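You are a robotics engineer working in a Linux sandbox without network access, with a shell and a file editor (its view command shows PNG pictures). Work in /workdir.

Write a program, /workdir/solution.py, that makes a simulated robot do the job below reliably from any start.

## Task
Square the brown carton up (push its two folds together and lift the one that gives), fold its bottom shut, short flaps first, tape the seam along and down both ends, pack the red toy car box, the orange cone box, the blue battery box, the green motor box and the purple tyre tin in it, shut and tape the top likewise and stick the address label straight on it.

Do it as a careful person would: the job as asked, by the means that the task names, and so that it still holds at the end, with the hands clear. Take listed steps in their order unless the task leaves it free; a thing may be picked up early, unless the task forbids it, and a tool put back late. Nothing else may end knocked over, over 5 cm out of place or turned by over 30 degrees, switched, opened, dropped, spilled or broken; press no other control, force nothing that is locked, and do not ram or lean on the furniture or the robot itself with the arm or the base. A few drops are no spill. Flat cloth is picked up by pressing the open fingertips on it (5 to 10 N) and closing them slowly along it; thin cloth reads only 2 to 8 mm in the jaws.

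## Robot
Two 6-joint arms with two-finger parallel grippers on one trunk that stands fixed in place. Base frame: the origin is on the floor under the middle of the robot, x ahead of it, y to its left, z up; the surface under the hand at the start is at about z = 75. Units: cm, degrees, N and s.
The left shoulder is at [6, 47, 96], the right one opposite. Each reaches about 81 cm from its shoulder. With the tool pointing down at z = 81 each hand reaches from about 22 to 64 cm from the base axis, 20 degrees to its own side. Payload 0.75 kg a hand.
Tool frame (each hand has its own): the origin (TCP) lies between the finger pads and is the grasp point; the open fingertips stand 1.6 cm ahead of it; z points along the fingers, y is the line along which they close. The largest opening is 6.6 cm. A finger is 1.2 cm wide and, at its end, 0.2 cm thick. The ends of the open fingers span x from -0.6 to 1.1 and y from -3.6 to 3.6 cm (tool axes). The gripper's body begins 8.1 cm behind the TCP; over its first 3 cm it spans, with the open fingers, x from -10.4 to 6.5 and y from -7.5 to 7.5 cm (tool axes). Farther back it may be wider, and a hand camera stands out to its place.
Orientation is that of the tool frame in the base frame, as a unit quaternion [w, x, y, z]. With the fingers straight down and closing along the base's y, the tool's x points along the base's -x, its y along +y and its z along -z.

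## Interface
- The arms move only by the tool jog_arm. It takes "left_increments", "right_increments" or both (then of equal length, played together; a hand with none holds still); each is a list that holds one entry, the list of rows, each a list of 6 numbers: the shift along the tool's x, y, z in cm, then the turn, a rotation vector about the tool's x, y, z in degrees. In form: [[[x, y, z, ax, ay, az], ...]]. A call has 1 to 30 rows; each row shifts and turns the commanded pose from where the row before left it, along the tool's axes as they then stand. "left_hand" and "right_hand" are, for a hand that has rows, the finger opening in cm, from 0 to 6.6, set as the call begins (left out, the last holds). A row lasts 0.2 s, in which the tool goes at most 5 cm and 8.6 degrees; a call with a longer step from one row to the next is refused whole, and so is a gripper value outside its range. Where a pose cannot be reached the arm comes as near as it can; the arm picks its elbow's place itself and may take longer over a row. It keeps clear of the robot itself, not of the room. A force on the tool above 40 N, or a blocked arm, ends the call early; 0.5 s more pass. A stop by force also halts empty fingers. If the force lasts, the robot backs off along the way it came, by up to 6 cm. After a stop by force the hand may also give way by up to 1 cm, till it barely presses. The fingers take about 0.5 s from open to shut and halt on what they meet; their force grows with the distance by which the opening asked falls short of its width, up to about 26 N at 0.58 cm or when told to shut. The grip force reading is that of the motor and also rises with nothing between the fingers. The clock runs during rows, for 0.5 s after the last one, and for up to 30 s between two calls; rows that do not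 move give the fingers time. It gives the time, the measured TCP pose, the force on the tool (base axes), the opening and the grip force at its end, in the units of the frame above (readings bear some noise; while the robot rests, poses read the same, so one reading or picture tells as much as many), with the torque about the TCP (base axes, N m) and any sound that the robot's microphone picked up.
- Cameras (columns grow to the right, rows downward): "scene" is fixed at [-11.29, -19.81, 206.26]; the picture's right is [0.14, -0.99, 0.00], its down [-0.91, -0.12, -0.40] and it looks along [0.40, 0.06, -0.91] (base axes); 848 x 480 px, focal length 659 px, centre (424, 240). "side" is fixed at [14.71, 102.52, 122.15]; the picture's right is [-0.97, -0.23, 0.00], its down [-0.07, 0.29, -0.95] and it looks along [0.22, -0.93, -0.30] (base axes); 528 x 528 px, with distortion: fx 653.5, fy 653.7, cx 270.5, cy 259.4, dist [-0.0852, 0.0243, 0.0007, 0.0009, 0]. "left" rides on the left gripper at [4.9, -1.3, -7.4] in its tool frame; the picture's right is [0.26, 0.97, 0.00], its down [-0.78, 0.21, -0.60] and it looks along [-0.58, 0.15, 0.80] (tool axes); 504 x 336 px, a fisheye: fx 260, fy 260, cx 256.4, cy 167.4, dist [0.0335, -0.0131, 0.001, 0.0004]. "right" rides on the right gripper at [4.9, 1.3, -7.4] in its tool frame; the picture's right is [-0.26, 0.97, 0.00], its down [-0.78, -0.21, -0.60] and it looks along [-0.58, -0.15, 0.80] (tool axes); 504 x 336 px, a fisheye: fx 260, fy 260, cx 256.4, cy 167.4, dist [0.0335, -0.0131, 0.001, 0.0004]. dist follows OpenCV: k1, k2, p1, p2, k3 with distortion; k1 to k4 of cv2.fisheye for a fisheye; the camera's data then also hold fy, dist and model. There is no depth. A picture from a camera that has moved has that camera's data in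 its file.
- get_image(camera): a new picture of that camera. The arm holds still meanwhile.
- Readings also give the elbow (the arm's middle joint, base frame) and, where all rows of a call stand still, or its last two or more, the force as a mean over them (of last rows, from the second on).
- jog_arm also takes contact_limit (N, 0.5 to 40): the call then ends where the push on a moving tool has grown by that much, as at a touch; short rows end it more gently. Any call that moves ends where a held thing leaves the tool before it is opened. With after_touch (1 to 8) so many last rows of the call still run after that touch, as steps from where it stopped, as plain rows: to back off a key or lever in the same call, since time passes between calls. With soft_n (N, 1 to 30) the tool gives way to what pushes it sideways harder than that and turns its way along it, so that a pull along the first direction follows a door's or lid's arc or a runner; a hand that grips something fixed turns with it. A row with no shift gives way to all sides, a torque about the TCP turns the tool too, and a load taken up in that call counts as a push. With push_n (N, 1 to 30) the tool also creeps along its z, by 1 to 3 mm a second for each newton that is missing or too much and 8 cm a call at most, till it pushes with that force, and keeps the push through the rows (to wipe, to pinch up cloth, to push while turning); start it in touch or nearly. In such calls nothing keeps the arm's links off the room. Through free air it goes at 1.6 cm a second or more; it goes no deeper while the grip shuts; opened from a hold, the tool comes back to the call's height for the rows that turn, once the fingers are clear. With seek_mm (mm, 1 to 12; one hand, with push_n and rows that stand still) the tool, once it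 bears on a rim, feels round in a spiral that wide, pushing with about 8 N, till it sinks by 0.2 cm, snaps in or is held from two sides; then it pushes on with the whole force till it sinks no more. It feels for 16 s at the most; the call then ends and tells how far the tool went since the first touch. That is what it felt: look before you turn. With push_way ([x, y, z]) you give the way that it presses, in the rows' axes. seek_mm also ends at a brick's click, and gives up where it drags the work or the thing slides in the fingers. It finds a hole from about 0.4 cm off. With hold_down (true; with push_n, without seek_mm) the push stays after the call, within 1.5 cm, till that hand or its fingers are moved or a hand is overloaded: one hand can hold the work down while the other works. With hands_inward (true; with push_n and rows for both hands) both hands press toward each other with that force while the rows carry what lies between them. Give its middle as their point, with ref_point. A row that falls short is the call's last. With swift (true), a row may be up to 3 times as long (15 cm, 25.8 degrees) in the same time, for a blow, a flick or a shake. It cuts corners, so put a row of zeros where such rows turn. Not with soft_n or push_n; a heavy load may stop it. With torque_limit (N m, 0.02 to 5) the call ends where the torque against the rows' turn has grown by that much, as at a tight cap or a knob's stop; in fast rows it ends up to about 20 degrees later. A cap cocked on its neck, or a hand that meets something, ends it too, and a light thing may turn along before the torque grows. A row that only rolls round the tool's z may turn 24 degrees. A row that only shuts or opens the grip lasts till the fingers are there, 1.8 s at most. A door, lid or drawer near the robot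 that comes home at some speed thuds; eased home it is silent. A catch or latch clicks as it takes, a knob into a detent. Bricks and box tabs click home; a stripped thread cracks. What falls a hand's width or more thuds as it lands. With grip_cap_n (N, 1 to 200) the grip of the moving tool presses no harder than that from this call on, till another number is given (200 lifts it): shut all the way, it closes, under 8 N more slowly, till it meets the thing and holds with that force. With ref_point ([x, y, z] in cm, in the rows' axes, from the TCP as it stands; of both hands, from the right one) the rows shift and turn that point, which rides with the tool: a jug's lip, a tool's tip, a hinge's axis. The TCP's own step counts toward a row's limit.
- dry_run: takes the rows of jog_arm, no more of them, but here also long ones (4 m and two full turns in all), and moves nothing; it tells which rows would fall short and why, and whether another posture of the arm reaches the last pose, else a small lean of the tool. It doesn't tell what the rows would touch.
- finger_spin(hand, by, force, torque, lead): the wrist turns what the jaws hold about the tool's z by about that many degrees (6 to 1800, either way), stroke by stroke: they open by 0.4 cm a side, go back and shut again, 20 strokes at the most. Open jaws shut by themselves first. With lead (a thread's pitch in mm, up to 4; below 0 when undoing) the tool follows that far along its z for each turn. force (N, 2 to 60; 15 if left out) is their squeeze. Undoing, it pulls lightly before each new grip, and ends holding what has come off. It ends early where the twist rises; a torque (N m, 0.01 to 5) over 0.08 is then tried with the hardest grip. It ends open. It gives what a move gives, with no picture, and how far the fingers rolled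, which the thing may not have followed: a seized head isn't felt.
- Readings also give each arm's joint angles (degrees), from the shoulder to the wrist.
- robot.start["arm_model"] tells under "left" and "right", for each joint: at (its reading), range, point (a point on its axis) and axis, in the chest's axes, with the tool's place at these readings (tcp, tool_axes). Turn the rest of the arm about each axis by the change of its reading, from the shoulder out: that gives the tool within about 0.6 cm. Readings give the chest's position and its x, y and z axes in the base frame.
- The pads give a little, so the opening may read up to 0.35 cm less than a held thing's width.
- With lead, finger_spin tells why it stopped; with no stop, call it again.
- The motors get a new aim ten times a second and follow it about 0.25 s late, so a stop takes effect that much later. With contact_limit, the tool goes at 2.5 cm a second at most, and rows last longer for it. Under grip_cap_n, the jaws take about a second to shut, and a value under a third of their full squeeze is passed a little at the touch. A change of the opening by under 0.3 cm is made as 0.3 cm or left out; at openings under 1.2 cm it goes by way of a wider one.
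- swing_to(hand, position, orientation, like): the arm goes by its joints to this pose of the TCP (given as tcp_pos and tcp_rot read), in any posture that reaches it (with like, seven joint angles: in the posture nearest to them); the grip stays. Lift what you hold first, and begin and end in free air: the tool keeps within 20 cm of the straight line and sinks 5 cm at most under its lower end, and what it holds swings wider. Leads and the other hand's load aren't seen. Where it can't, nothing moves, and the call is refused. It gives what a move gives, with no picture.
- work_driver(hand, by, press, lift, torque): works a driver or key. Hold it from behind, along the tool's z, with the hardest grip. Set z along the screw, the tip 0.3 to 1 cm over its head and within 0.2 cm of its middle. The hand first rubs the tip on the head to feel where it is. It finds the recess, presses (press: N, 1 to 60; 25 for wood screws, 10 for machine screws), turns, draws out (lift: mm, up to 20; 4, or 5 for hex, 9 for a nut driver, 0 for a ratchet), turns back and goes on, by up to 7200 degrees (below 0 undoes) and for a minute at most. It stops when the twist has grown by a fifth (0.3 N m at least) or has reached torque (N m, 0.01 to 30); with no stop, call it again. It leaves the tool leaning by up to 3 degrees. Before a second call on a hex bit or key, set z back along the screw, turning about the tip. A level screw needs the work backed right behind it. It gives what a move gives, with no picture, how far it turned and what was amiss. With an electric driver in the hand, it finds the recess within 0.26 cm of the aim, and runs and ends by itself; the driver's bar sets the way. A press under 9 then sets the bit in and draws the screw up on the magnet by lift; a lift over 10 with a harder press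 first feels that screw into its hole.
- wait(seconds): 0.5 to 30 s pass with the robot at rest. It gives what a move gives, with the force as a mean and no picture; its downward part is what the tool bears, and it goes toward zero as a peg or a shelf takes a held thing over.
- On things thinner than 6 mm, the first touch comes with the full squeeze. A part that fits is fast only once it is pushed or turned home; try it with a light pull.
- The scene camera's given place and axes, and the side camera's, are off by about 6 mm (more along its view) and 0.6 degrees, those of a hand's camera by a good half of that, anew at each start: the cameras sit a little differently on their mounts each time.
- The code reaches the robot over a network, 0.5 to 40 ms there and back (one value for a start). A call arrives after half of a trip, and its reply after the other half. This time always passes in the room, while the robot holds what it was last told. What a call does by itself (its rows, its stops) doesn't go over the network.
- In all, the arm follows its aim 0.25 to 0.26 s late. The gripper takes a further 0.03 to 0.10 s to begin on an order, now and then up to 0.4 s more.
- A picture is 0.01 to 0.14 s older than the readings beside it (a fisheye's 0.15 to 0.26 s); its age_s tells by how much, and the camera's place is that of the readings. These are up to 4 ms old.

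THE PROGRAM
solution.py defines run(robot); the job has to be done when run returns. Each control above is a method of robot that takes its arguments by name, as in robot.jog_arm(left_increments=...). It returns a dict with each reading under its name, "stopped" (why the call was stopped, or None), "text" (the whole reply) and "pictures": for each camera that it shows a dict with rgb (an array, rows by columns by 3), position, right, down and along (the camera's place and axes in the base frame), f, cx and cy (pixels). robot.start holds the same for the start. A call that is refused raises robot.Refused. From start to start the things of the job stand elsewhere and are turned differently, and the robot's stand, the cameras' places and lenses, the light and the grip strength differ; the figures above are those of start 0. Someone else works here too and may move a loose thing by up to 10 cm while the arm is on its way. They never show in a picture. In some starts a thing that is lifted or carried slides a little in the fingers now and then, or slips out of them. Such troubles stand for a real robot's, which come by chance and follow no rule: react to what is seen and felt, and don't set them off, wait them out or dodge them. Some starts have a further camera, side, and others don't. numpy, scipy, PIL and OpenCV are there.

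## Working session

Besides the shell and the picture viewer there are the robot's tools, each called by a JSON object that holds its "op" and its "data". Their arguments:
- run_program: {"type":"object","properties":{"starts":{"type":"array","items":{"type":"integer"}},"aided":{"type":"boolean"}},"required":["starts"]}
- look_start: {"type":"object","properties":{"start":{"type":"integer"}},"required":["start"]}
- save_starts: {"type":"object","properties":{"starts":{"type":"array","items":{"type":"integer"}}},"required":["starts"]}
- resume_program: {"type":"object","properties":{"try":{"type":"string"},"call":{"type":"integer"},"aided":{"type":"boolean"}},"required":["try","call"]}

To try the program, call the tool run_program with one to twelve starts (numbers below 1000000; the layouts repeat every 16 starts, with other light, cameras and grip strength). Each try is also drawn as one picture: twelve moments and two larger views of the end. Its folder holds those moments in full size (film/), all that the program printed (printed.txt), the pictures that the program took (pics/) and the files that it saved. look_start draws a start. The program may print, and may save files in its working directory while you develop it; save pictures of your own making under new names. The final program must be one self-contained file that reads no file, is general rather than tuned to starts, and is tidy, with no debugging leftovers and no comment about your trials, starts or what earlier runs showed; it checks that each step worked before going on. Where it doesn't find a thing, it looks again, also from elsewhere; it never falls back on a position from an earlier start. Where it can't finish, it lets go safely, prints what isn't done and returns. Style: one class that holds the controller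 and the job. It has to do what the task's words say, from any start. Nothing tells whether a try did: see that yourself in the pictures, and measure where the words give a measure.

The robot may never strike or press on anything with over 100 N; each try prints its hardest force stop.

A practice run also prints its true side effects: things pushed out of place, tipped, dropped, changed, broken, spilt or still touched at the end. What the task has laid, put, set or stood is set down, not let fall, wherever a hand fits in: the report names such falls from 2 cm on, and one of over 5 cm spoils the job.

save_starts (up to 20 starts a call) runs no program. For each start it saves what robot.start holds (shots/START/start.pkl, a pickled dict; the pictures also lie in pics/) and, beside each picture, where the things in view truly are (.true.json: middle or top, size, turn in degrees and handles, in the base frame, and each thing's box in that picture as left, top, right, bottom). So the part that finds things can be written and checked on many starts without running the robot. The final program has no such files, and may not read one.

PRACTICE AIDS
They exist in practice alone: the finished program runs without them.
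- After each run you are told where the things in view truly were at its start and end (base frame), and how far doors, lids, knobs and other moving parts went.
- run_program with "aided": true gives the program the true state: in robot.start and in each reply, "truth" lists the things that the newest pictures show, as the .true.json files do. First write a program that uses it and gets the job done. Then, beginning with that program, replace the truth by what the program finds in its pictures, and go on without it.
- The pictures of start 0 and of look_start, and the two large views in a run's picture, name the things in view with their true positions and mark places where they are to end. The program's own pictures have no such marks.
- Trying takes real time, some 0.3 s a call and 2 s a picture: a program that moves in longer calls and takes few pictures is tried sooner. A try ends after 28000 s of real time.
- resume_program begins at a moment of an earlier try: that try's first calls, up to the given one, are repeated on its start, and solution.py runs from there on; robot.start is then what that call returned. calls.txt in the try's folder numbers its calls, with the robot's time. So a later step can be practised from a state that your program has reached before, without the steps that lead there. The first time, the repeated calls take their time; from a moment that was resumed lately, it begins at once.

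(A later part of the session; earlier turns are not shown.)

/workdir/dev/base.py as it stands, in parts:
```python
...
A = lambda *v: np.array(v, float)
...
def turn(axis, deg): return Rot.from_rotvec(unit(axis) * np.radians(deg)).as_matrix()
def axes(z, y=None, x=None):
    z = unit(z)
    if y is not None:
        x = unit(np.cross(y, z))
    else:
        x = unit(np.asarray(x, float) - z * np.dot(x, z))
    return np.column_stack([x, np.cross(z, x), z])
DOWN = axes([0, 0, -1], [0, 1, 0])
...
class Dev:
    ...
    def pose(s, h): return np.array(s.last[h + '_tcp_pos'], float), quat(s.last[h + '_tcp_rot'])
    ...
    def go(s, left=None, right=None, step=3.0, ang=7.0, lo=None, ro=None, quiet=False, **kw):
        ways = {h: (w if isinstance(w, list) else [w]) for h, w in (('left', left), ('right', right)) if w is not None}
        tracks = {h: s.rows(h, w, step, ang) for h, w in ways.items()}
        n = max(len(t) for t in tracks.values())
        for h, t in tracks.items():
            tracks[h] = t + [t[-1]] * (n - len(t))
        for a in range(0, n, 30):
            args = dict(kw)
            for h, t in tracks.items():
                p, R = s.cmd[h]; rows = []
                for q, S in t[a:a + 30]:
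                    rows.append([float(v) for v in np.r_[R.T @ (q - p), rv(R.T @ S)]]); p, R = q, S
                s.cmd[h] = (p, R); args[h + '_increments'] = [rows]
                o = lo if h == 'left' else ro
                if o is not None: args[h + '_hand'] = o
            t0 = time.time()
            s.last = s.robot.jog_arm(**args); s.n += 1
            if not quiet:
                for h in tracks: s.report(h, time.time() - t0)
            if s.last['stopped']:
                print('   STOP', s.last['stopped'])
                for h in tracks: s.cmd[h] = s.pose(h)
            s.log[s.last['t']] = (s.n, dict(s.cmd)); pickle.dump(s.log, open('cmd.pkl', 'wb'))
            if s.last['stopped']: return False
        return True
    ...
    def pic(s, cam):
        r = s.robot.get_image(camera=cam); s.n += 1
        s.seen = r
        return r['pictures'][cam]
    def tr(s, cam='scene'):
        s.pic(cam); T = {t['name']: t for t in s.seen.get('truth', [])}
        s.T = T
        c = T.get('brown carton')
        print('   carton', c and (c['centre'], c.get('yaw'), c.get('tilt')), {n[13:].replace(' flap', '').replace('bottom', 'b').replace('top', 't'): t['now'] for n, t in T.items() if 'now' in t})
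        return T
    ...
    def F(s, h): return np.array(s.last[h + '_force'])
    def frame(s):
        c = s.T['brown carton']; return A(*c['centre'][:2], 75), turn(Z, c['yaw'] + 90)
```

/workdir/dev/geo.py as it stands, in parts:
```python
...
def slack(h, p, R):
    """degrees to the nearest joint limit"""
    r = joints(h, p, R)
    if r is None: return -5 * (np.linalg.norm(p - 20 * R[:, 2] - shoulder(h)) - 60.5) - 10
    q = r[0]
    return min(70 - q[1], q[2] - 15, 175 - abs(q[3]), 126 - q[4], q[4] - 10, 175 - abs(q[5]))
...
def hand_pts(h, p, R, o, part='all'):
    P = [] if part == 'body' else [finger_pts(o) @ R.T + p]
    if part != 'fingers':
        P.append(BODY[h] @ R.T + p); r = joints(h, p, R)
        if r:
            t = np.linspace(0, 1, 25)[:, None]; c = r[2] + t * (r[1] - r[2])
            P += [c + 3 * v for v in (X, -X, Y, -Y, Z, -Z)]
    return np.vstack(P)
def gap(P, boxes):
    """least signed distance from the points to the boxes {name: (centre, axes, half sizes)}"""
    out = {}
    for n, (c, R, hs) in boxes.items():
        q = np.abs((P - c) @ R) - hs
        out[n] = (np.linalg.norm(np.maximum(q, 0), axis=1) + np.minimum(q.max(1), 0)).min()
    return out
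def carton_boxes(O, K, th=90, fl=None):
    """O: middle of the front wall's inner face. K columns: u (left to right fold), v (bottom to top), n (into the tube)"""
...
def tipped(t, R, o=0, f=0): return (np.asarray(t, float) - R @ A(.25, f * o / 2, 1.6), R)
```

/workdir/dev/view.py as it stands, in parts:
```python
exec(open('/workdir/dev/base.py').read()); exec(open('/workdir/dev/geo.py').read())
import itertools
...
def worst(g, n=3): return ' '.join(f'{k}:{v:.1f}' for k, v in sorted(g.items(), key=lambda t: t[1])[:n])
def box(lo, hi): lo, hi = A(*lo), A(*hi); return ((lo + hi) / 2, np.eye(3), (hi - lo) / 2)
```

{"op": "run_program", "data": {"starts": [11], "aided": true}}

```text
start 11: the program ran to its end; ended at 21 s after 21 calls; force stops 0; side effects: parcel is still touched; parcel right is still touched; parcel back is still touched; parcel left is still touched; picture: runs/016_start11/film.png
truly, at the start (base frame, cm): brown carton middle [41.1, -3.0, 75.2], turned -92.0 degrees; red toy car box middle [27.7, 29.3, 77.2], turned -90.0 degrees; brown carton inside top [36.6, -2.9, 82.8], turned -92.0 degrees; orange cone box middle [35.1, 29.7, 77.0], turned -90.0 degrees; blue battery box middle [42.0, 26.5, 77.2], turned -90.0 degrees; green motor box middle [36.1, 18.5, 76.9], turned -90.0 degrees; purple tyre tin middle [28.1, 18.1, 77.2], turned -90.0 degrees; address label middle [53.8, 17.8, 82.5], turned -86.0 degrees; grey order tray middle [34.5, 24.5, 75.6], turned -90.0 degrees; brown carton left bottom flap middle [32.7, 0.8, 75.8], turned to 0.0 degrees (shut 90.0, open 0.0); brown carton front bottom flap middle [32.2, -2.7, 75.2], turned to 0.0 degrees (shut 90.0, open 0.0); brown carton left wall middle [41.2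, 0.5, 75.8], turned to 2.0 degrees (shut 90.0, open 0.0); label feeder middle [56.4, 18.0, 78.7], turned -86.0 degrees; remote control middle [56.2, 44.0, 76.3], turned -86.0 degrees; brown carton back bottom flap middle [31.8, -17.7, 76.1], turned to 0.0 degrees (shut 90.0, open 0.0); brown carton left top flap middle [49.7, 0.2, 75.8], turned to 0.0 degrees (shut 90.0, open 0.0)
truly, at the end (base frame, cm): brown carton middle [41.6, -1.6, 75.2], turned -93.0 degrees; red toy car box middle [27.7, 29.3, 77.2], turned -90.0 degrees; brown carton inside top [37.2, -1.4, 82.9], turned -93.0 degrees; orange cone box middle [35.1, 29.7, 77.0], turned -90.0 degrees; green motor box middle [36.1, 18.5, 76.9], turned -90.0 degrees; purple tyre tin middle [28.1, 18.1, 77.2], turned -90.0 degrees; address label middle [53.8, 17.8, 82.5], turned -86.0 degrees; brown carton right wall middle [40.6, -20.1, 76.0], turned to 6.2 degrees (shut 90.0, open 0.0); brown carton right bottom flap middle [32.1, -19.6, 76.0], turned to -0.0 degrees (shut 90.0, open 0.0); brown carton back wall middle [40.8, -16.5, 77.2], turned to 173.8 degrees (shut 90.0, open 0.0); brown carton left wall middle [41.9, 1.9, 76.4], turned to 6.2 degrees (shut 90.0, open 0.0); brown carton back bottom flap middle [31.9, -16.0, 77.2], turned to 0.0 degrees (shut 90.0, open 0.0); brown carton left bottom flap middle [33.4, 2.4, 76.5], turned to 0.0 degrees (shut 90.0, open 0.0); brown carton right top flap middle [49.1, -20.6, 76.0], turned to -0.0 degrees (shut 90.0, open 0.0); brown carton front bottom flap middle [32.8, -1.1, 75.2], turned to 0.0 degrees (shut 90.0, open 0.0); brown carton left top flap middle [50.3, 1.4, 76.4], turned to 0.0 degrees (shut 90.0, open 0.0)
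truly, parts that move: brown carton left bottom flap turns from 90 (shut) to 0 (open) degrees: 0 at the start, 0 to 0 on the way, 0 at the end; brown carton front bottom flap turns from 90 (shut) to 0 (open) degrees: 0 at the start, 0 to 0 on the way, 0 at the end; brown carton left wall turns from 90 (shut) to 0 (open) degrees: 2 at the start, 2 to 6.2 on the way, 6.2 at the end; brown carton back bottom flap turns from 90 (shut) to 0 (open) degrees: 0 at the start, 0 to 0 on the way, 0 at the end; brown carton left top flap turns from 90 (shut) to 0 (open) degrees: 0 at the start, 0 to 0 on the way, 0 at the end; brown carton right wall turns from 90 (shut) to 0 (open) degrees: 2 at the start, 2 to 6.2 on the way, 6.2 at the end; brown carton right bottom flap turns from 90 (shut) to 0 (open) degrees: -0 at the start, -0 to -0 on the way, -0 at the end; brown carton back wall turns from 90 (shut) to 0 (open) degrees: 178 at the start, 173.8 to 178 on the way, 173.8 at the end
   STOP stopped in row 11 (left hand): the force on the tool changed by as much as was asked; the commanded pose now lies on the row's line, as far along as the tool got
   STOP stopped in row 12 (right hand): the force on the tool changed by as much as was asked; the commanded pose now lies on the row's line, as far along as the tool got
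-0.003675033173053066 0.09585166427494585
height 0.7305018444882023
   carton ([41.5, -1.6, 75.2], -92.0, 0) {'right wall': 2.0, 'right b': -0.0, 'back wall': 178.0, 'left wall': 2.0, 'back b': 0.0, 'left b': 0.0, 'right t': -0.0, 'front b': 0.0}
   carton ([41.4, -1.5, 75.3], -93.0, 0) {'right wall': 2.0, 'right b': -0.0, 'back wall': 178.0, 'left wall': 2.0, 'back b': 0.0, 'left b': 0.0, 'right t': -0.0, 'front b': 0.0}
[-5.7  6.4  5.2] [-2.5 -4.7 -3.6] 0.9256184090536408
   carton ([41.4, -1.6, 75.4], -93.0, 1) {'right wall': 2.0, 'right b': -0.0, 'back wall': 178.0, 'left wall': 2.0, 'back b': 0.0, 'left b': 0.0, 'right t': -0.0, 'front b': 0.0}
[-5.7  7.9  4.4] [-1.3 -4.2 -5.7] 1.5309771356035498
   carton ([41.5, -1.7, 75.5], -93.0, 1) {'right wall': 2.0, 'right b': -0.0, 'back wall': 178.0, 'left wall': 2.0, 'back b': 0.0, 'left b': 0.0, 'right t': -0.0, 'front b': 0.0}
[-6.8 13.4  7. ] [ -3.  -10.1  -5.1] 1.6625986040679948
   carton ([41.6, -1.6, 75.2], -93.0, 0) {'right wall': 6.2, 'right b': -0.0, 'back wall': 173.8, 'left wall': 6.2, 'back b': 0.0, 'left b': 0.0, 'right t': -0.0, 'front b': 0.0}
[-7.1 15.7  7.7] [ -4.1 -15.3  -1.7] 1.8438490059573667
```

```bash
cd /workdir; tail -3 runs/016*/calls.txt; cat > dev/e9.py <<'E'
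FROM='016'
def run(robot):
    d = Dev(robot); d.tr('side'); c, K = d.frame()
    W = lambda x, s, z: c + K @ A(x, 11 - s, z)
    L = lambda s, z, t=24: tipped(W(-3, s - .6, z + .25), K @ turn(X, -t) @ turn(Z, 90) @ DOWN)
    R = lambda s, z, t=14, x=-2: tipped(W(x, s, z), K @ turn(X, t) @ DOWN, 6.6, -1)
    def C(a, b=.7):
        r = np.radians(a); return R(22 + (15 - b) * np.cos(r) - .3, .45 + (15 - b) * np.sin(r) + np.interp(a, [10, 50], [1, -.6]))
    for a0, a1 in ((10, 30), (33, 55), (58, 72)):
        d.go(left=L(0.2, -.5, np.interp(a1, [30, 72], [24, 30])), right=[C(a) for a in np.arange(a0, a1 + 1, 3)], step=1); d.tr('side')
    d.go(left=L(-3, 3, 30), step=1); d.tr('side')
    d.go(left=(A(33, 20, 88), axes([.6, -.6, -.5], x=[0, 0, -1])), quiet=True)
    for a in (80, 88, 95, 102):
        d.go(right=C(a), step=.5); d.tr('side')
    d.pic('left'); d.pic('scene')
E
dev/b e9
```

```text
19 20.5 s get_image
20 21.2 s jog_arm
21 21.3 s get_image
```

{"op": "resume_program", "data": {"try": "runs/016_start11", "call": 20, "aided": true}}

```text
start 11: the program ran to its end; ended at 38 s after 20 calls; force stops 0; side effects: parcel right is still touched; parcel back is still touched; picture: runs/017_start11/film.png
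truly, at the start (base frame, cm): brown carton middle [41.1, -3.0, 75.2], turned -92.0 degrees; red toy car box middle [27.7, 29.3, 77.2], turned -90.0 degrees; brown carton inside top [36.6, -2.9, 82.8], turned -92.0 degrees; orange cone box middle [35.1, 29.7, 77.0], turned -90.0 degrees; blue battery box middle [42.0, 26.5, 77.2], turned -90.0 degrees; green motor box middle [36.1, 18.5, 76.9], turned -90.0 degrees; purple tyre tin middle [28.1, 18.1, 77.2], turned -90.0 degrees; address label middle [53.8, 17.8, 82.5], turned -86.0 degrees; grey order tray middle [34.5, 24.5, 75.6], turned -90.0 degrees; brown carton left bottom flap middle [32.7, 0.8, 75.8], turned to 0.0 degrees (shut 90.0, open 0.0); brown carton front bottom flap middle [32.2, -2.7, 75.2], turned to 0.0 degrees (shut 90.0, open 0.0); brown carton left wall middle [41.2, 0.5, 75.8], turned to 2.0 degrees (shut 90.0, open 0.0); label feeder middle [56.4, 18.0, 78.7], turned -86.0 degrees; remote control middle [56.2, 44.0, 76.3], turned -86.0 degrees; brown carton back bottom flap middle [31.8, -17.7, 76.1], turned to 0.0 degrees (shut 90.0, open 0.0); brown carton left top flap middle [49.7, 0.2, 75.8], turned to 0.0 degrees (shut 90.0, open 0.0)
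truly, at the end (base frame, cm): brown carton middle [42.8, 0.9, 75.2], turned -92.0 degrees; red toy car box middle [27.0, 30.3, 77.2], turned -88.0 degrees; orange cone box middle [34.4, 30.9, 77.0], turned -88.0 degrees; blue battery box middle [41.4, 27.9, 77.2], turned -88.0 degrees; green motor box middle [35.7, 19.7, 76.9], turned -88.0 degrees; purple tyre tin middle [27.7, 19.1, 77.2], turned -88.0 degrees; address label middle [53.8, 17.8, 82.5], turned -86.0 degrees; brown carton left bottom flap middle [34.6, 13.1, 82.8], turned to 0.0 degrees (shut 90.0, open 0.0); brown carton back wall middle [42.8, 2.5, 90.5], turned to 84.0 degrees (shut 90.0, open 0.0); brown carton left wall middle [43.1, 12.8, 82.8], turned to 96.0 degrees (shut 90.0, open 0.0); brown carton back bottom flap middle [33.9, 2.7, 90.5], turned to 0.0 degrees (shut 90.0, open 0.0); brown carton right wall middle [42.4, -9.5, 82.8], turned to 96.0 degrees (shut 90.0, open 0.0); brown carton right bottom flap middle [34.0, -9.3, 82.8], turned to -0.0 degrees (shut 90.0, open 0.0); grey order tray middle [33.9, 25.7, 75.6], turned -88.0 degrees; brown carton back top flap middle [51.7, 2.2, 90.5], turned to 0.0 degrees (shut 90.0, open 0.0); brown carton right top flap middle [50.9, -9.8, 82.8], turned to -0.0 degrees (shut 90.0, open 0.0)
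truly, parts that move: brown carton left bottom flap turns from 90 (shut) to 0 (open) degrees: 0 at the start, 0 to 0 on the way, 0 at the end; brown carton front bottom flap turns from 90 (shut) to 0 (open) degrees: 0 at the start, 0 to 0 on the way, 0 at the end; brown carton left wall turns from 90 (shut) to 0 (open) degrees: 2 at the start, 2 to 96 on the way, 96 at the end; brown carton back bottom flap turns from 90 (shut) to 0 (open) degrees: 0 at the start, 0 to 0 on the way, 0 at the end; brown carton left top flap turns from 90 (shut) to 0 (open) degrees: 0 at the start, 0 to 3.6 on the way, 3.6 at the end; brown carton right wall turns from 90 (shut) to 0 (open) degrees: 2 at the start, 2 to 96 on the way, 96 at the end; brown carton right bottom flap turns from 90 (shut) to 0 (open) degrees: -0 at the start, -0 to -0 on the way, -0 at the end; brown carton back wall turns from 90 (shut) to 0 (open) degrees: 178 at the start, 84 to 178 on the way, 84 at the end
ght t': -0.0, 'front b': 0.0}
#24 t=25.7 (3.1s) l p=[39.91 11.33 76.49] err=[0.66 0.43 0.44] rot=[ 0.2 -0.8 -0.1] F=[0.1 6.9 8.5] o=0.0 g=25.9 j=[ 38  37   0 100  43  33  90] 
#24 t=25.7 (3.1s) r p=[ 39.27 -19.59  88.39] err=[ 0.27 -1.81 -0.38] rot=[-2.4  0.9 -1.1] F=[ -6.7 -19.4  11.3] o=6.6 g=0.0 j=[ 35  17   0 102  12  54  33] 
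   carton ([42.7, -0.7, 75.3], -91.0, 1) {'left wall': 46.8, 'right wall': 46.8, 'back wall': 133.2, 'right b': -0.0, 'left b': 0.0, 'back b': 0.0, 'left t': 0.0}
#26 t=27.3 (2.3s) l p=[39.92 11.46 76.41] err=[0.67 0.5  0.4 ] rot=[ 0.1 -0.6  0.3] F=[2.7 7.  8.7] o=0.0 g=26.1 j=[ 37  37   0 101  49  33  84] 
#26 t=27.3 (2.3s) r p=[ 39.53 -14.97  91.65] err=[ 0.35 -0.7   1.01] rot=[-0.2 -0.7 -0.6] F=[ -6.8 -11.1  10. ] o=6.6 g=0.0 j=[40 18  0 94 11 58 38] 
   carton ([42.8, -0.7, 75.4], -91.0, 1) {'left wall': 69.3, 'back wall': 110.8, 'left b': 0.0, 'right wall': 69.3, 'back b': 0.0, 'right b': -0.0, 'left t': 0.0}
#28 t=28.8 (1.9s) l p=[39.25 14.04 78.55] err=[-0.17 -0.11 -0.96] rot=[ 0.7  0.7 -0. ] F=[ 5.2 -4.4 -5.5] o=0.0 g=25.6 j=[ 34  32   0 106  47  36  84] 
   carton ([42.6, 0.9, 75.2], -91.0, 0) {'left wall': 62.8, 'left b': 0.0, 'back wall': 117.2, 'right wall': 62.8, 'back b': 0.0, 'right b': -0.0, 'left t': 3.6}
#31 t=34.0 (1.8s) r p=[ 39.34 -12.22  92.11] err=[ 0.03 -0.36  0.83] rot=[-0.2 -0.3 -0.2] F=[ -9.1 -10.2   7.8] o=6.6 g=0.1 j=[42 21  0 89 11 60 41] 
   carton ([42.7, 0.9, 75.2], -91.0, 0) {'back wall': 106.9, 'left b': 0.0, 'back b': 0.0, 'right wall': 73.1, 'right b': -0.0, 'left wall': 73.1, 'back t': 0.0}
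#33 t=35.3 (1.4s) r p=[ 39.41 -10.15  92.59] err=[-0.   -0.27  1.1 ] rot=[ 0.2 -0.7 -0.1] F=[-7.4 -8.6  9.4] o=6.6 g=0.0 j=[44 23  0 85 10 62 43] 
   carton ([42.7, 0.9, 75.2], -91.0, 0) {'left b': 0.0, 'back wall': 98.5, 'back b': 0.0, 'right wall': 81.5, 'left wall': 81.5, 'right b': -0.0, 'back t': 0.0}
#35 t=36.7 (1.4s) r p=[39.46 -8.2  92.76] err=[-0.04 -0.06  1.31] rot=[ 0.7 -0.8 -0.1] F=[-6.9 -7.7 11.4] o=6.57 g=0.1 j=[46 26  0 80 10 63 45] 
   carton ([42.7, 0.9, 75.2], -91.0, 0) {'left b': 0.0, 'back wall': 90.8, 'left wall': 89.2, 'back b': 0.0, 'right wall': 89.2, 'right b': -0.0, 'back t': 0.0}
#37 t=38.0 (1.5s) r p=[39.56 -6.47 92.72] err=[-0.04 -0.06  1.53] rot=[ 0.7 -0.7 -0.3] F=[-8.5 -8.9 13.5] o=6.6 g=0.1 j=[47 28  0 76 10 64 47] 
   carton ([42.8, 0.9, 75.2], -92.0, 0) {'left b': 0.0, 'back wall': 84.1, 'left wall': 95.9, 'back b': 0.0, 'right wall': 95.9, 'right b': -0.0, 'back t': 0.0}
```

```bash
cd /workdir; dev/m 3 600 side/3,-1/100,100,450,400 left/0 scene/0/200,50,700,400; cat runs/017*/calls.txt | tail -5
```

```text
/workdir/runs/017_start11 4 (934, 1800, 3)
36 36.7 s get_image
37 38.0 s jog_arm
38 38.0 s get_image
39 38.0 s get_image
40 38.0 s get_image
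```

View /workdir/v/a.png

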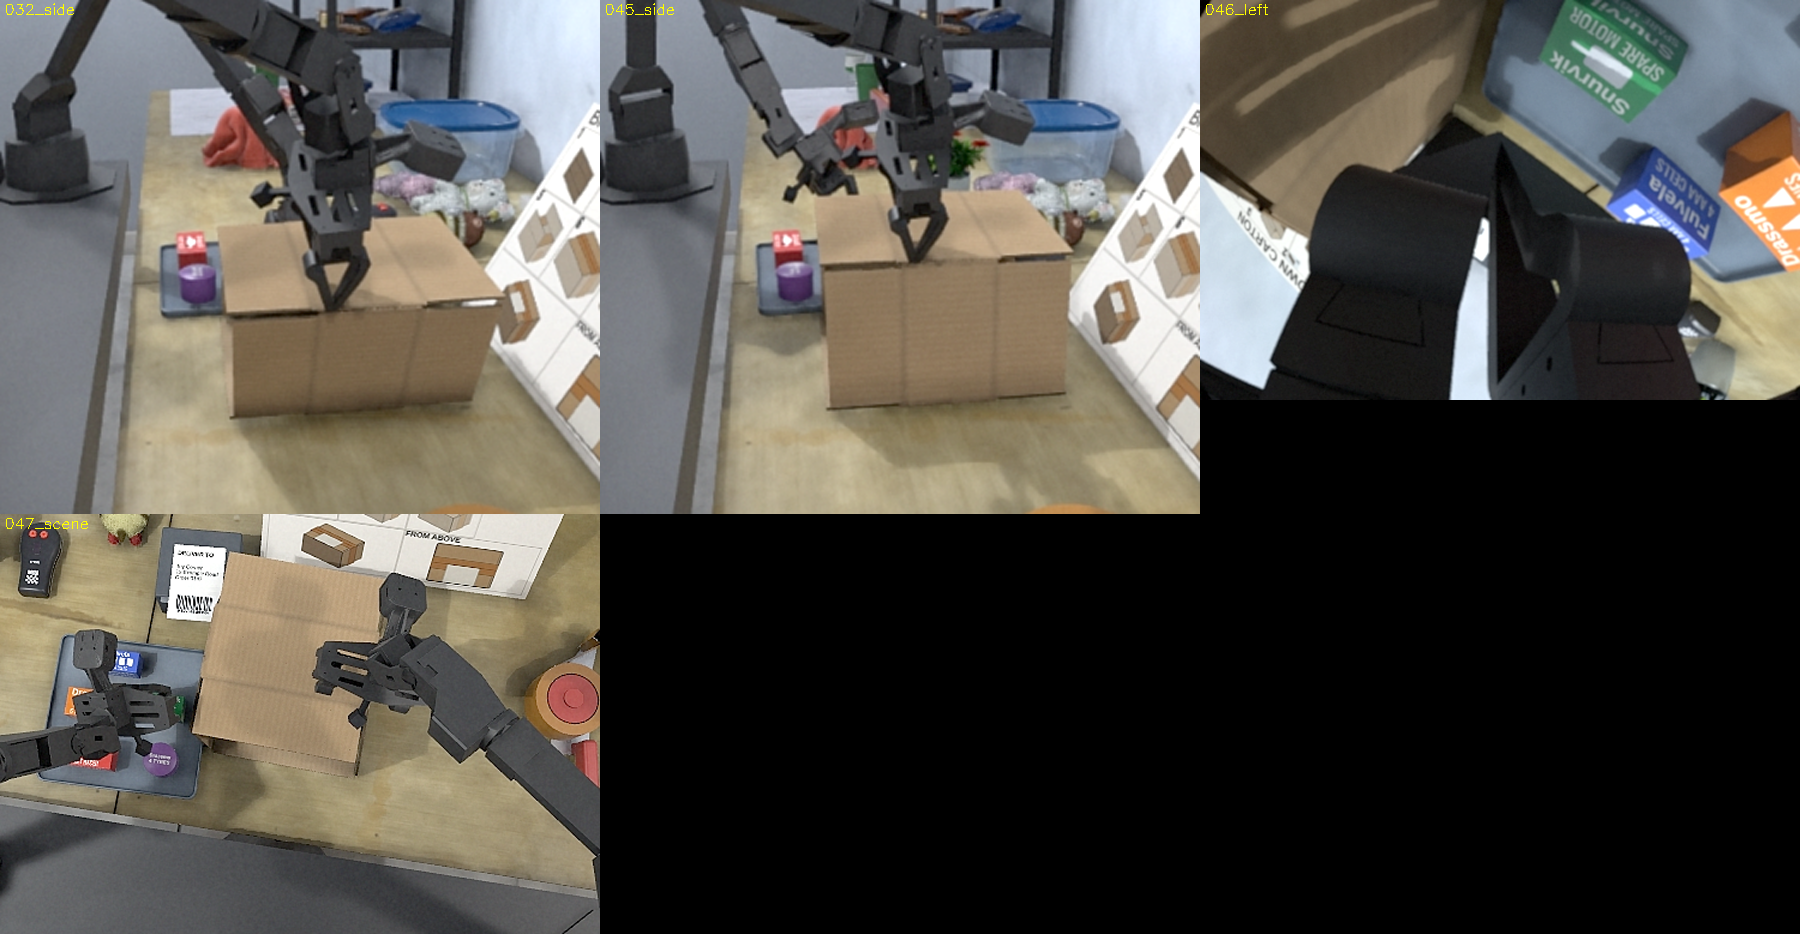

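```bash
cd /workdir; head -4 runs/017*/printed.txt | cut -c1-150; cat >> dev/view.py <<'E'
def aim(az, el, roll=0):
    z = turn(Z, az) @ A(np.cos(np.radians(el)), 0, -np.sin(np.radians(el))); return axes(z, y=turn(Z, az) @ Y) @ turn(Z, roll)
def world(edge, ty):
    return {'table': box((edge, -99, 60), (99, 99, 75)), 'plat': box((-20, -99, 60), (19, 99, 83)), 'tray': box((edge + 3, ty, 70), (edge + 27, 60, 76.2)), 'items': box((edge + 5, ty + 2, 70), (edge + 25, 60, 79.1)),
            'feeder': box((edge + 29, ty - 2, 70), (edge + 48, ty + 14, 82.6)), 'leaf': box((edge + 40, -50, 70), (99, ty, 85)), 'leaf2': box((edge + 47, -50, 70), (99, ty, 105))}
def thick(cb, t=.4): return {n: (c, R, hs + A(0, 0, t)) for n, (c, R, hs) in cb.items()}
E
python3 - <<'E'
exec(open('dev/view.py').read())
for cx,cy,edge,ty in ((42,-5,19,13),(48,-18,34,-2),(44,-18,24,-2)):
  O=A(cx,cy,75.35); K=np.column_stack([-Y,X,Z]); obs=world(edge,ty)
  for f in (0,60,100,120):
    cb=carton_boxes(O,K,90,{'lb':f}); r=np.radians(f); res=[]
    for h in (5,7.5):
      t=A(cx-4.6,cy+11.2,75+h)+5.5*A(-np.cos(r),-np.sin(r),0)+.7*A(-np.sin(r),np.cos(r),0)
      for az in range(-80,10,10):
        for el in range(0,50,10):
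          for roll in (0,-30,30,90):
            p,R=tipped(t,aim(az,el,roll))
            if slack('left',p,R)<3: continue
            B=hand_pts('left',p,R,0,'body')[::2]; g=gap(B,{**obs,**cb}); gf=gap(hand_pts('left',p,R,0,'fingers')[60:],cb); g['fing']=min(gf.values())*3
            res.append((min(g.values()),h,az,el,roll,worst(g)))
    for r in sorted(res,reverse=True)[:3]: print(cx,cy,f,np.round(r[:5],1),r[5])
E
```

```text
   carton ([41.6, -1.6, 75.2], -93.0, 0) {'right wall': 6.2, 'right b': -0.0, 'back wall': 173.8, 'left wall': 6.2, 'back b': 0.0, 'left b': 0.0, 'rig
#22 t=23.4 (2.1s) l p=[39.87 11.17 76.56] err=[0.62 0.35 0.45] rot=[-0.  -0.7  0.4] F=[0.2 6.5 4.1] o=0.0 g=25.4 j=[39 37  0 98 35 34 99] 
#22 t=23.4 (2.1s) r p=[ 38.34 -23.47  83.17] err=[-0.44 -1.48 -1.62] rot=[-2.3  2.3 -0.5] F=[ -1.  -10.7  -4.7] o=6.6 g=0.5 j=[ 31  19   0 112  15  45
   carton ([42.5, -0.6, 76.4], -93.0, 6) {'right wall': 6.3, 'right b': -0.0, 'left wall': 6.3, 'back wall': 173.7, 'back b': 0.0, 'left b': 0.0, 'rig
42 -5 0 [  2.5   7.5 -80.   30.  -30. ] fing:2.5 items:2.8 plat:5.7
42 -5 0 [  2.4   7.5 -70.   30.  -30. ] fing:2.4 items:2.8 plat:4.1
42 -5 0 [  2.3   7.5 -80.   30.    0. ] items:2.3 fing:2.5 plat:4.2
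42 -5 60 [  2.    7.5 -40.   30.   90. ] bb:2.0 plat:2.2 fing:2.2
42 -5 60 [ 1.9  7.5  0.  20.   0. ] plat:1.9 fing:2.3 bb:3.1
42 -5 60 [  1.9   7.5 -50.   20.   30. ] bb:1.9 plat:2.4 items:3.0
42 -5 100 [ 1.   7.5  0.  20.   0. ] bb:1.0 fing:3.1 plat:3.3
42 -5 100 [  0.8   7.5 -10.   20.    0. ] bb:0.8 fing:2.7 plat:3.2
42 -5 100 [  0.7   7.5 -40.   10.    0. ] plat:0.7 bb:0.9 fing:1.7
42 -5 120 [ 0.5  7.5  0.  20.   0. ] bb:0.5 fing:2.2 plat:3.9
42 -5 120 [  0.4   7.5 -10.   20.    0. ] bb:0.4 fing:1.7 plat:3.8
42 -5 120 [  0.3   7.5 -20.   20.    0. ] bb:0.3 fing:1.3 back:3.7
48 -18 0 [  2.8   7.5 -70.   20.    0. ] fing:2.8 items:3.7 tray:4.3
48 -18 0 [  2.7   7.5 -80.   20.    0. ] items:2.7 fing:3.2 tray:3.6
48 -18 0 [  2.6   7.5 -80.   30.   30. ] fing:2.6 items:2.6 tray:4.6
48 -18 60 [  2.6   7.5 -10.   20.    0. ] bb:2.6 fing:2.7 plat:4.0
48 -18 60 [  2.5   7.5 -10.   20.  -30. ] bb:2.5 plat:3.0 fing:3.1
48 -18 60 [  2.4   7.5 -20.   20.  -30. ] bb:2.4 fing:3.3 plat:3.5
48 -18 100 [  1.4   7.5 -30.   10.   30. ] bb:1.4 fing:1.7 fb:1.9
48 -18 100 [  1.2   7.5 -50.   10.    0. ] fing:1.2 bb:1.5 items:2.1
48 -18 100 [  1.    7.5 -30.    0.    0. ] items:1.0 fb:1.0 table:1.3
48 -18 120 [  0.4   7.5 -30.    0.   30. ] fb:0.4 fing:0.4 table:0.7
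48 -18 120 [  0.4   7.5 -30.    0.    0. ] items:0.4 bb:0.5 fb:1.0
48 -18 120 [  0.3   7.5 -20.   20.    0. ] bb:0.3 fing:1.3 back:3.7
44 -18 0 [  2.5   7.5 -80.   30.  -30. ] fing:2.5 items:2.8 tray:5.7
44 -18 0 [  2.4   7.5 -70.   30.  -30. ] fing:2.4 items:2.8 lb:5.5
44 -18 0 [  2.3   7.5 -80.   30.    0. ] items:2.3 fing:2.5 tray:5.2
44 -18 60 [  2.6   7.5 -10.   20.    0. ] plat:2.6 bb:2.6 fing:2.7
44 -18 60 [  2.2   7.5 -20.   20.    0. ] bb:2.2 plat:2.6 fing:3.1
44 -18 60 [  2.2   7.5 -20.   20.  -30. ] plat:2.2 bb:2.4 items:3.0
44 -18 100 [  1.2   7.5 -50.   10.    0. ] fing:1.2 bb:1.5 items:2.1
44 -18 100 [  0.9   7.5 -40.   10.    0. ] bb:0.9 plat:1.1 fing:1.7
44 -18 100 [  0.7   7.5 -50.   20.    0. ] bb:0.7 fing:0.8 left:3.1
44 -18 120 [  0.3   7.5 -20.   20.    0. ] bb:0.3 fing:1.3 back:3.7
44 -18 120 [  0.1   7.5 -30.   20.   30. ] bb:0.1 fing:0.6 back:2.3
44 -18 120 [  0.1   7.5 -40.    0.    0. ] fing:0.1 items:0.4 fb:1.0
```

```bash
cd /workdir; python3 - <<'E'
s=open('dev/view.py').read()
i=s.index('def aim'); j=s.index('def world')
open('dev/geo.py','a').write(s[i:j]); open('dev/view.py','w').write(s[:i]+s[j:])
s=open('dev/base.py').read()
s=s.replace("print('   STOP', s.last['stopped'])","print('   STOP', s.last['stopped'][:75])")
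s=s.replace("""{n[13:].replace(' flap', '').replace('bottom', 'b').replace('top', 't'): t['now'] for n, t in T.items() if 'now' in t})""","""' '.join(sorted(f"{n.split()[2][0]}{n.split()[3][0]}={t['now']}" for n, t in T.items() if 'now' in t and (t['now'] != 0) and n[13:] not in ('back wall',))))""")
open('dev/base.py','w').write(s)
E
cat > dev/e9.py <<'E'
FROM='016'
def run(robot):
    d = Dev(robot); d.tr('side'); c, K = d.frame()
    W = lambda x, s, z: c + K @ A(x, 11 - s, z)
    L = lambda s, z, t=24: tipped(W(-3, s - .6, z + .25), K @ turn(X, -t) @ turn(Z, 90) @ DOWN)
    R = lambda s, z, t=10, x=-2: tipped(W(x, s, z), K @ turn(X, t) @ DOWN, 6.6, -1)
    sh = lambda a: np.interp(a, [25, 70], [0, 8])
    def C(a, b=1.0):
        r = np.radians(a); return R(22 + sh(a) + (15 - b) * np.cos(r) - .3, .45 + (15 - b) * np.sin(r) + np.interp(a, [10, 55], [1, -.8]))
    for a0, a1 in ((10, 25), (28, 49), (52, 73)):
        aa = np.arange(a0, a1 + 1, 3)
        d.go(left=[L(sh(a) + .5, .3, np.interp(a, [30, 72], [24, 33])) for a in aa], right=[C(a) for a in aa], step=2); d.tr('side')
    d.go(right=[C(a, 1.2) for a in (76, 79, 82)], step=2); d.tr('side')
    d.go(left=L(5, 3, 33), step=1); d.tr('side')
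    d.go(right=[C(a, 1.2) for a in (86, 90, 95)], step=.7); d.tr('side'); c, K = d.frame()
    def P(f):
        r = np.radians(f); return tipped(W(-4.6 - 5.5 * np.cos(r) - .7 * np.sin(r), -.2 + 5.5 * np.sin(r) - .7 * np.cos(r), 7.5), K @ aim(-25, 20))
    d.go(left=[L(-3, 12, 33), tipped(W(-10, -4, 10), K @ aim(-25, 20)), P(-15)], quiet=True)
    for f0, f1 in ((0, 60), (70, 120)):
        d.go(left=[P(f) for f in range(f0, f1 + 1, 10)], step=1.5); d.tr('left'); d.pic('side')
    d.go(left=tipped(W(-13, 6, 8), K @ aim(-25, 20)), step=1.5); d.tr('left')
    p, Q = d.cmd['right']; d.go(right=[(p + A(0, -1, 2), Q), (p + A(0, -5, 6), Q)], step=.7); d.tr('left'); d.tr('side')
E
dev/b e9
```

```text
(no output)
```

{"op": "resume_program", "data": {"try": "runs/016_start11", "call": 20, "aided": true}}

```text
start 11: the program ran to its end; ended at 47 s after 25 calls; force stops 0; side effects: none; picture: runs/018_start11/film.png
truly, at the start (base frame, cm): brown carton middle [41.1, -3.0, 75.2], turned -92.0 degrees; red toy car box middle [27.7, 29.3, 77.2], turned -90.0 degrees; brown carton inside top [36.6, -2.9, 82.8], turned -92.0 degrees; orange cone box middle [35.1, 29.7, 77.0], turned -90.0 degrees; blue battery box middle [42.0, 26.5, 77.2], turned -90.0 degrees; green motor box middle [36.1, 18.5, 76.9], turned -90.0 degrees; purple tyre tin middle [28.1, 18.1, 77.2], turned -90.0 degrees; address label middle [53.8, 17.8, 82.5], turned -86.0 degrees; grey order tray middle [34.5, 24.5, 75.6], turned -90.0 degrees; brown carton left bottom flap middle [32.7, 0.8, 75.8], turned to 0.0 degrees (shut 90.0, open 0.0); brown carton front bottom flap middle [32.2, -2.7, 75.2], turned to 0.0 degrees (shut 90.0, open 0.0); brown carton left wall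 middle [41.2, 0.5, 75.8], turned to 2.0 degrees (shut 90.0, open 0.0); label feeder middle [56.4, 18.0, 78.7], turned -86.0 degrees; remote control middle [56.2, 44.0, 76.3], turned -86.0 degrees; brown carton back bottom flap middle [31.8, -17.7, 76.1], turned to 0.0 degrees (shut 90.0, open 0.0); brown carton left top flap middle [49.7, 0.2, 75.8], turned to 0.0 degrees (shut 90.0, open 0.0)
truly, at the end (base frame, cm): brown carton middle [46.4, -8.4, 75.5], turned -110.0 degrees; red toy car box middle [27.7, 29.3, 77.2], turned -90.0 degrees; brown carton inside top [42.4, -6.9, 83.3], turned -110.0 degrees; orange cone box middle [35.1, 29.8, 77.0], turned -90.0 degrees; blue battery box middle [42.0, 26.6, 77.2], turned -90.0 degrees; green motor box middle [36.1, 18.6, 76.9], turned -90.0 degrees; purple tyre tin middle [28.2, 18.1, 77.2], turned -90.0 degrees; address label middle [53.8, 17.8, 82.5], turned -86.0 degrees; brown carton left bottom flap middle [41.6, 1.5, 82.7], turned to 22.7 degrees (shut 90.0, open 0.0); brown carton back wall middle [45.2, -12.6, 90.2], turned to 107.1 degrees (shut 90.0, open 0.0); brown carton front bottom flap middle [38.1, -5.3, 75.4], turned to -4.6 degrees (shut 90.0, open 0.0); brown carton back bottom flap middle [36.9, -9.5, 90.4], turned to -0.2 degrees (shut 90.0, open 0.0); brown carton right wall middle [41.9, -21.0, 82.8], turned to 72.9 degrees (shut 90.0, open 0.0); brown carton right bottom flap middle [34.0, -18.0, 83.0], turned to -0.0 degrees (shut 90.0, open 0.0); brown carton back top flap middle [53.6, -15.7, 90.0], turned to 0.0 degrees (shut 90.0, open 0.0); brown carton right top flap middle [49.9, -23.9, 82.5], turned to -0.0 degrees (shut 90.0, open 0.0)
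truly, parts that move: brown carton left bottom flap turns from 90 (shut) to 0 (open) degrees: 0 at the start, 0 to 50.5 on the way, 22.7 at the end; brown carton front bottom flap turns from 90 (shut) to 0 (open) degrees: 0 at the start, -4.6 to 0.5 on the way, -4.6 at the end; brown carton left wall turns from 90 (shut) to 0 (open) degrees: 2 at the start, 2 to 93.4 on the way, 93.4 at the end; brown carton back bottom flap turns from 90 (shut) to 0 (open) degrees: 0 at the start, -0.2 to 0 on the way, -0.2 at the end; brown carton left top flap turns from 90 (shut) to 0 (open) degrees: 0 at the start, 0 to 0 on the way, 0 at the end; brown carton right wall turns from 90 (shut) to 0 (open) degrees: 6.2 at the start, 6.2 to 93.4 on the way, 72.9 at the end; brown carton right bottom flap turns from 90 (shut) to 0 (open) degrees: -0 at the start, -0 to -0 on the way, -0 at the end; brown carton back wall turns from 90 (shut) to 0 (open) degrees: 173.8 at the start, 86.6 to 173.8 on the way, 107.1 at the end
 rot=[-2.6  2.5 -0.6] F=[ -1.  -10.9  -4.9] o=6.6 g=0.5 j=[ 32  21   0 110  10  47  30] 
   carton ([42.2, -0.6, 76.1], -92.0, 5) lw=7.1 rw=7.1
#24 t=25.3 (2.2s) l p=[39.87  8.15 76.61] err=[ 0.86  1.8  -0.23] rot=[ 1.4 -0.2  0.9] F=[-5.5 18.2  2.4] o=0.0 g=25.8 j=[ 41  40   0  94  38  34 100] 
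#24 t=25.3 (2.2s) r p=[ 38.45 -23.84  86.58] err=[-0.29 -1.18 -1.02] rot=[-2.3  1.7 -0.3] F=[ -1.7 -10.9   1.5] o=6.6 g=0.1 j=[ 32  16   0 108   9  53  30] 
   carton ([42.5, -3.8, 75.3], -93.0, 1) lw=38.3 rw=38.3
#26 t=27.7 (2.3s) l p=[40.63  4.79 76.55] err=[ 1.81  2.06 -0.21] rot=[ 1.3 -0.8  1.5] F=[ 0.  19.7  2.8] o=0.0 g=26.1 j=[42 43  0 89 45 33 96] 
#26 t=27.7 (2.3s) r p=[ 39.27 -22.62  90.66] err=[ 0.45 -1.32  0.47] rot=[-1.3 -0.2 -1. ] F=[ -4.1 -13.4  14.3] o=6.6 g=0.0 j=[ 33  13   0 104   8  58  33] 
   carton ([43.3, -7.2, 75.4], -93.0, 1) fb=0.1 lw=62.9 rw=62.9
#28 t=28.8 (1.0s) r p=[ 39.49 -19.9   92.06] err=[ 0.56 -0.77  1.6 ] rot=[ 0.1 -1.8 -0.4] F=[ -5.2 -11.4  16. ] o=6.6 g=0.0 j=[ 36  14   0 100   8  59  35] 
   carton ([43.1, -7.6, 75.4], -92.0, 1) fb=0.1 lw=76.8 rw=76.8
#30 t=30.3 (1.2s) l p=[38.83  6.24 78.12] err=[-0.18  0.01 -1.34] rot=[ 0.9  0.7 -0. ] F=[ 5.  -5.4 -4.9] o=0.0 g=25.5 j=[42 39  0 95 47 35 92] 
   carton ([42.7, -7.4, 75.2], -90.0, 0) lw=75.4 rw=75.4
#32 t=32.1 (1.2s) r p=[ 39.6  -16.1   92.64] err=[ 0.51 -0.09  2.09] rot=[ 1.2 -2.2 -0.3] F=[-4.4 -6.2 16.4] o=6.57 g=0.1 j=[40 17  0 94  8 60 39] 
   carton ([42.7, -7.4, 75.2], -90.0, 0) lw=90.5 rw=90.5
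#35 t=39.9 (1.8s) l p=[33.61  0.48 83.41] err=[0.15 0.49 0.13] rot=[ 0.2 -0.4  0.5] F=[-5.4 10.3  3.2] o=0.0 g=25.3 j=[  75   40    0  107 -114   52  147] 
   carton ([43.9, -8.1, 75.2], -96.0, 0) fb=0.5 lb=40.9 lw=91.0 rw=91.0
#38 t=41.7 (1.6s) l p=[38.83 -0.5  83.49] err=[-0.13  0.21  0.21] rot=[ 0.2 -0.3  0.2] F=[-5.9  8.2  3. ] o=0.0 g=26.0 j=[  68   42    0  101 -117   47  145] 
   carton ([46.3, -10.0, 75.2], -111.0, 0) bb=-0.1 fb=0.5 lb=50.5 lw=93.2 rw=93.2
#41 t=43.8 (1.8s) l p=[28.72 -1.56 82.53] err=[ 0.31  0.24 -1.25] rot=[ 1.5 -0.4 -0.2] F=[ 1.5 -5.2 -5.5] o=0.0 g=25.9 j=[  82   42    0  104 -106   55  144] 
   carton ([46.2, -9.9, 75.2], -111.0, 0) bb=-0.2 fb=0.5 lb=22.6 rw=93.4
#43 t=46.9 (2.2s) r p=[ 39.16 -20.84  95.58] err=[ 0.07  0.17 -0.97] rot=[-1.2  1.2 -0.1] F=[ 5.8  5.6 -0.4] o=6.6 g=0.1 j=[35 12  0 95  8 69 35] 
   carton ([46.4, -8.4, 75.5], -110.0, 1) bb=-0.2 fb=-4.6 lb=22.7 rw=72.9
   carton ([46.4, -8.4, 75.5], -110.0, 1) bb=-0.2 fb=-4.6 lb=22.7 rw=72.9
```

```bash
cd /workdir; cut -c1-130 $(ls -d runs/* | tail -1)/printed.txt;  dev/m 4 450 side/4,6,8,9/100,100,450,420 left/a
```

```text
   carton ([41.6, -1.6, 75.2], -93.0, 0) lw=6.2 rw=6.2
#22 t=23.0 (1.8s) l p=[39.45 11.2  76.58] err=[ 0.22  0.68 -0.33] rot=[0.7 0.3 0.4] F=[-1.7  8.2 -1.3] o=0.0 g=25.4 j=[ 40  37   0
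#22 t=23.0 (1.8s) r p=[ 38.36 -23.49  82.28] err=[-0.42 -1.59 -1.64] rot=[-2.6  2.5 -0.6] F=[ -1.  -10.9  -4.9] o=6.6 g=0.5 j=[ 32
   carton ([42.2, -0.6, 76.1], -92.0, 5) lw=7.1 rw=7.1
#24 t=25.3 (2.2s) l p=[39.87  8.15 76.61] err=[ 0.86  1.8  -0.23] rot=[ 1.4 -0.2  0.9] F=[-5.5 18.2  2.4] o=0.0 g=25.8 j=[ 41  40 
#24 t=25.3 (2.2s) r p=[ 38.45 -23.84  86.58] err=[-0.29 -1.18 -1.02] rot=[-2.3  1.7 -0.3] F=[ -1.7 -10.9   1.5] o=6.6 g=0.1 j=[ 32
   carton ([42.5, -3.8, 75.3], -93.0, 1) lw=38.3 rw=38.3
#26 t=27.7 (2.3s) l p=[40.63  4.79 76.55] err=[ 1.81  2.06 -0.21] rot=[ 1.3 -0.8  1.5] F=[ 0.  19.7  2.8] o=0.0 g=26.1 j=[42 43  0
#26 t=27.7 (2.3s) r p=[ 39.27 -22.62  90.66] err=[ 0.45 -1.32  0.47] rot=[-1.3 -0.2 -1. ] F=[ -4.1 -13.4  14.3] o=6.6 g=0.0 j=[ 33
   carton ([43.3, -7.2, 75.4], -93.0, 1) fb=0.1 lw=62.9 rw=62.9
#28 t=28.8 (1.0s) r p=[ 39.49 -19.9   92.06] err=[ 0.56 -0.77  1.6 ] rot=[ 0.1 -1.8 -0.4] F=[ -5.2 -11.4  16. ] o=6.6 g=0.0 j=[ 36
   carton ([43.1, -7.6, 75.4], -92.0, 1) fb=0.1 lw=76.8 rw=76.8
#30 t=30.3 (1.2s) l p=[38.83  6.24 78.12] err=[-0.18  0.01 -1.34] rot=[ 0.9  0.7 -0. ] F=[ 5.  -5.4 -4.9] o=0.0 g=25.5 j=[42 39  0
   carton ([42.7, -7.4, 75.2], -90.0, 0) lw=75.4 rw=75.4
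#32 t=32.1 (1.2s) r p=[ 39.6  -16.1   92.64] err=[ 0.51 -0.09  2.09] rot=[ 1.2 -2.2 -0.3] F=[-4.4 -6.2 16.4] o=6.57 g=0.1 j=[40 17
   carton ([42.7, -7.4, 75.2], -90.0, 0) lw=90.5 rw=90.5
#35 t=39.9 (1.8s) l p=[33.61  0.48 83.41] err=[0.15 0.49 0.13] rot=[ 0.2 -0.4  0.5] F=[-5.4 10.3  3.2] o=0.0 g=25.3 j=[  75   40  
   carton ([43.9, -8.1, 75.2], -96.0, 0) fb=0.5 lb=40.9 lw=91.0 rw=91.0
#38 t=41.7 (1.6s) l p=[38.83 -0.5  83.49] err=[-0.13  0.21  0.21] rot=[ 0.2 -0.3  0.2] F=[-5.9  8.2  3. ] o=0.0 g=26.0 j=[  68   4
   carton ([46.3, -10.0, 75.2], -111.0, 0) bb=-0.1 fb=0.5 lb=50.5 lw=93.2 rw=93.2
#41 t=43.8 (1.8s) l p=[28.72 -1.56 82.53] err=[ 0.31  0.24 -1.25] rot=[ 1.5 -0.4 -0.2] F=[ 1.5 -5.2 -5.5] o=0.0 g=25.9 j=[  82   4
   carton ([46.2, -9.9, 75.2], -111.0, 0) bb=-0.2 fb=0.5 lb=22.6 rw=93.4
#43 t=46.9 (2.2s) r p=[ 39.16 -20.84  95.58] err=[ 0.07  0.17 -0.97] rot=[-1.2  1.2 -0.1] F=[ 5.8  5.6 -0.4] o=6.6 g=0.1 j=[35 12 
   carton ([46.4, -8.4, 75.5], -110.0, 1) bb=-0.2 fb=-4.6 lb=22.7 rw=72.9
   carton ([46.4, -8.4, 75.5], -110.0, 1) bb=-0.2 fb=-4.6 lb=22.7 rw=72.9
/workdir/runs/018_start11 8 (711, 1800, 3)
```

View /workdir/v/a.png

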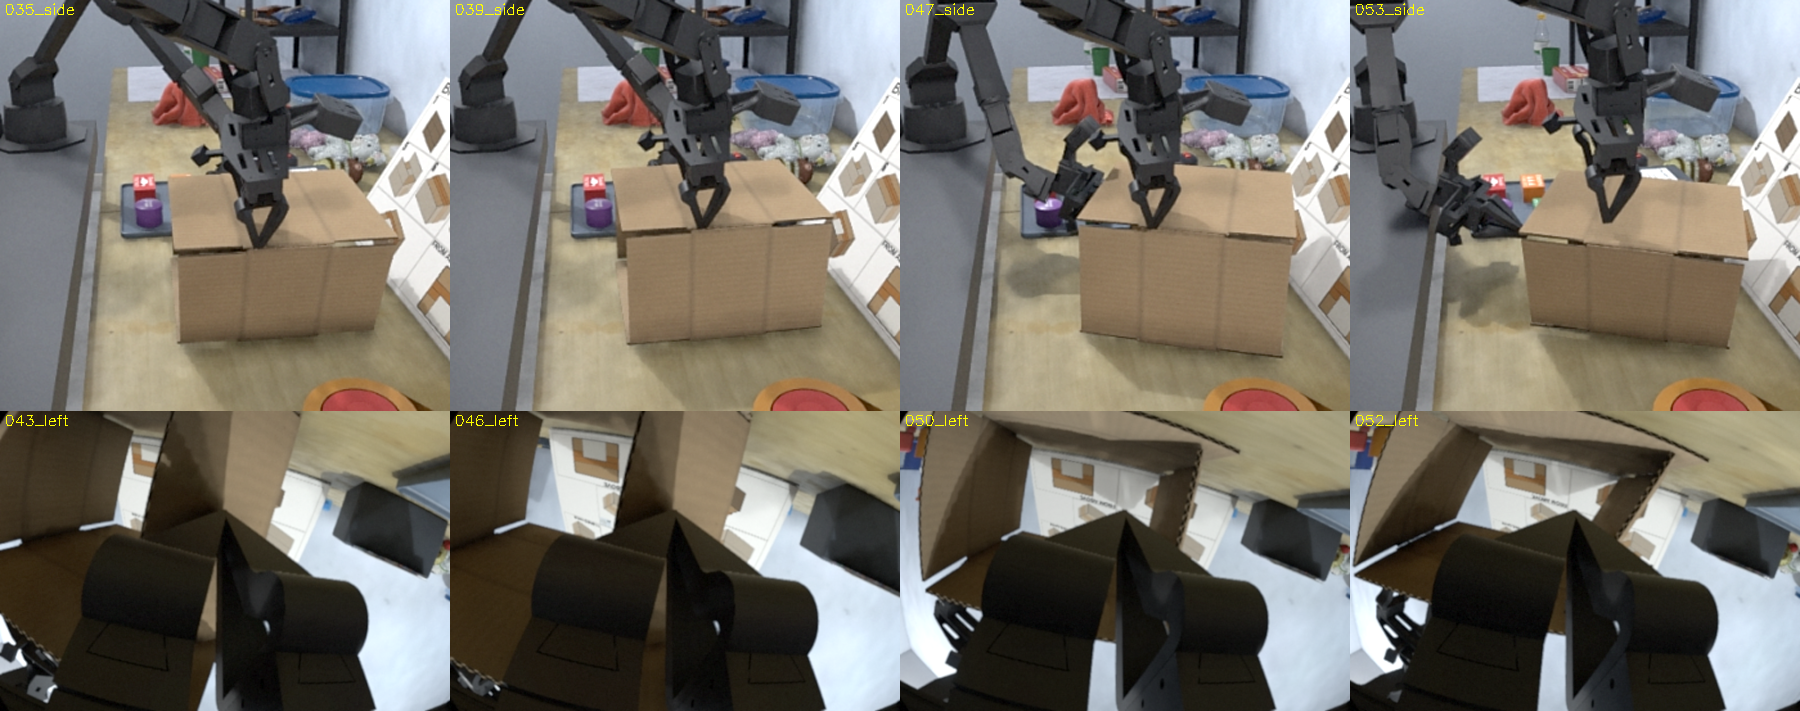

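```bash
cd /workdir; cat > dev/e10.py <<'E'
FROM='018'
def run(robot):
    d = Dev(robot); d.tr('side'); c, K = d.frame()
    W = lambda x, s, z: c + K @ A(x, 11 - s, z)
    p, Q = d.cmd['right']; t = p + Q @ A(.25, -3.3, 1.6)
    d.go(right=tipped(t + A(0, -.3, -.5), K @ turn(X, -1) @ DOWN, 6.6, -1), ang=2); d.tr('side')
    def P(f, r0=6.5):
        r = np.radians(f); return tipped(W(-4.6 - r0 * np.cos(r) - .7 * np.sin(r), -.2 + r0 * np.sin(r) - .7 * np.cos(r), 7.5), K @ aim(-25, 20))
    d.go(left=[(d.cmd['left'][0] + A(0, 5, 9), d.cmd['left'][1]), tipped(W(-11, -4, 10), K @ aim(-25, 20)), P(-20)], quiet=True)
    def both(f):
        d.go(left=[P(a) for a in np.linspace(f - 15, f, 6)] + [P(f)] * 2, quiet=True); a = d.F('left'); pa = d.pose('left')[0]; d.tr('left')
        d.go(left=[P(a) for a in np.linspace(f, f - 15, 6)] + [P(f - 15)] * 2, quiet=True); b = d.F('left')
        print(f, 'fwd', a, 'back', b, 'mean', (a + b) / 2, 'moved', pa - d.pose('left')[0])
    both(-8)
    for f in (20, 45, 70, 95, 120): both(f)
    d.pic('side')
E
dev/b e10; sed -n 30,33p runs/018*/calls.txt
```

```text
30 30.3 s jog_arm
31 30.3 s get_image
32 32.1 s jog_arm
33 32.1 s get_image
```

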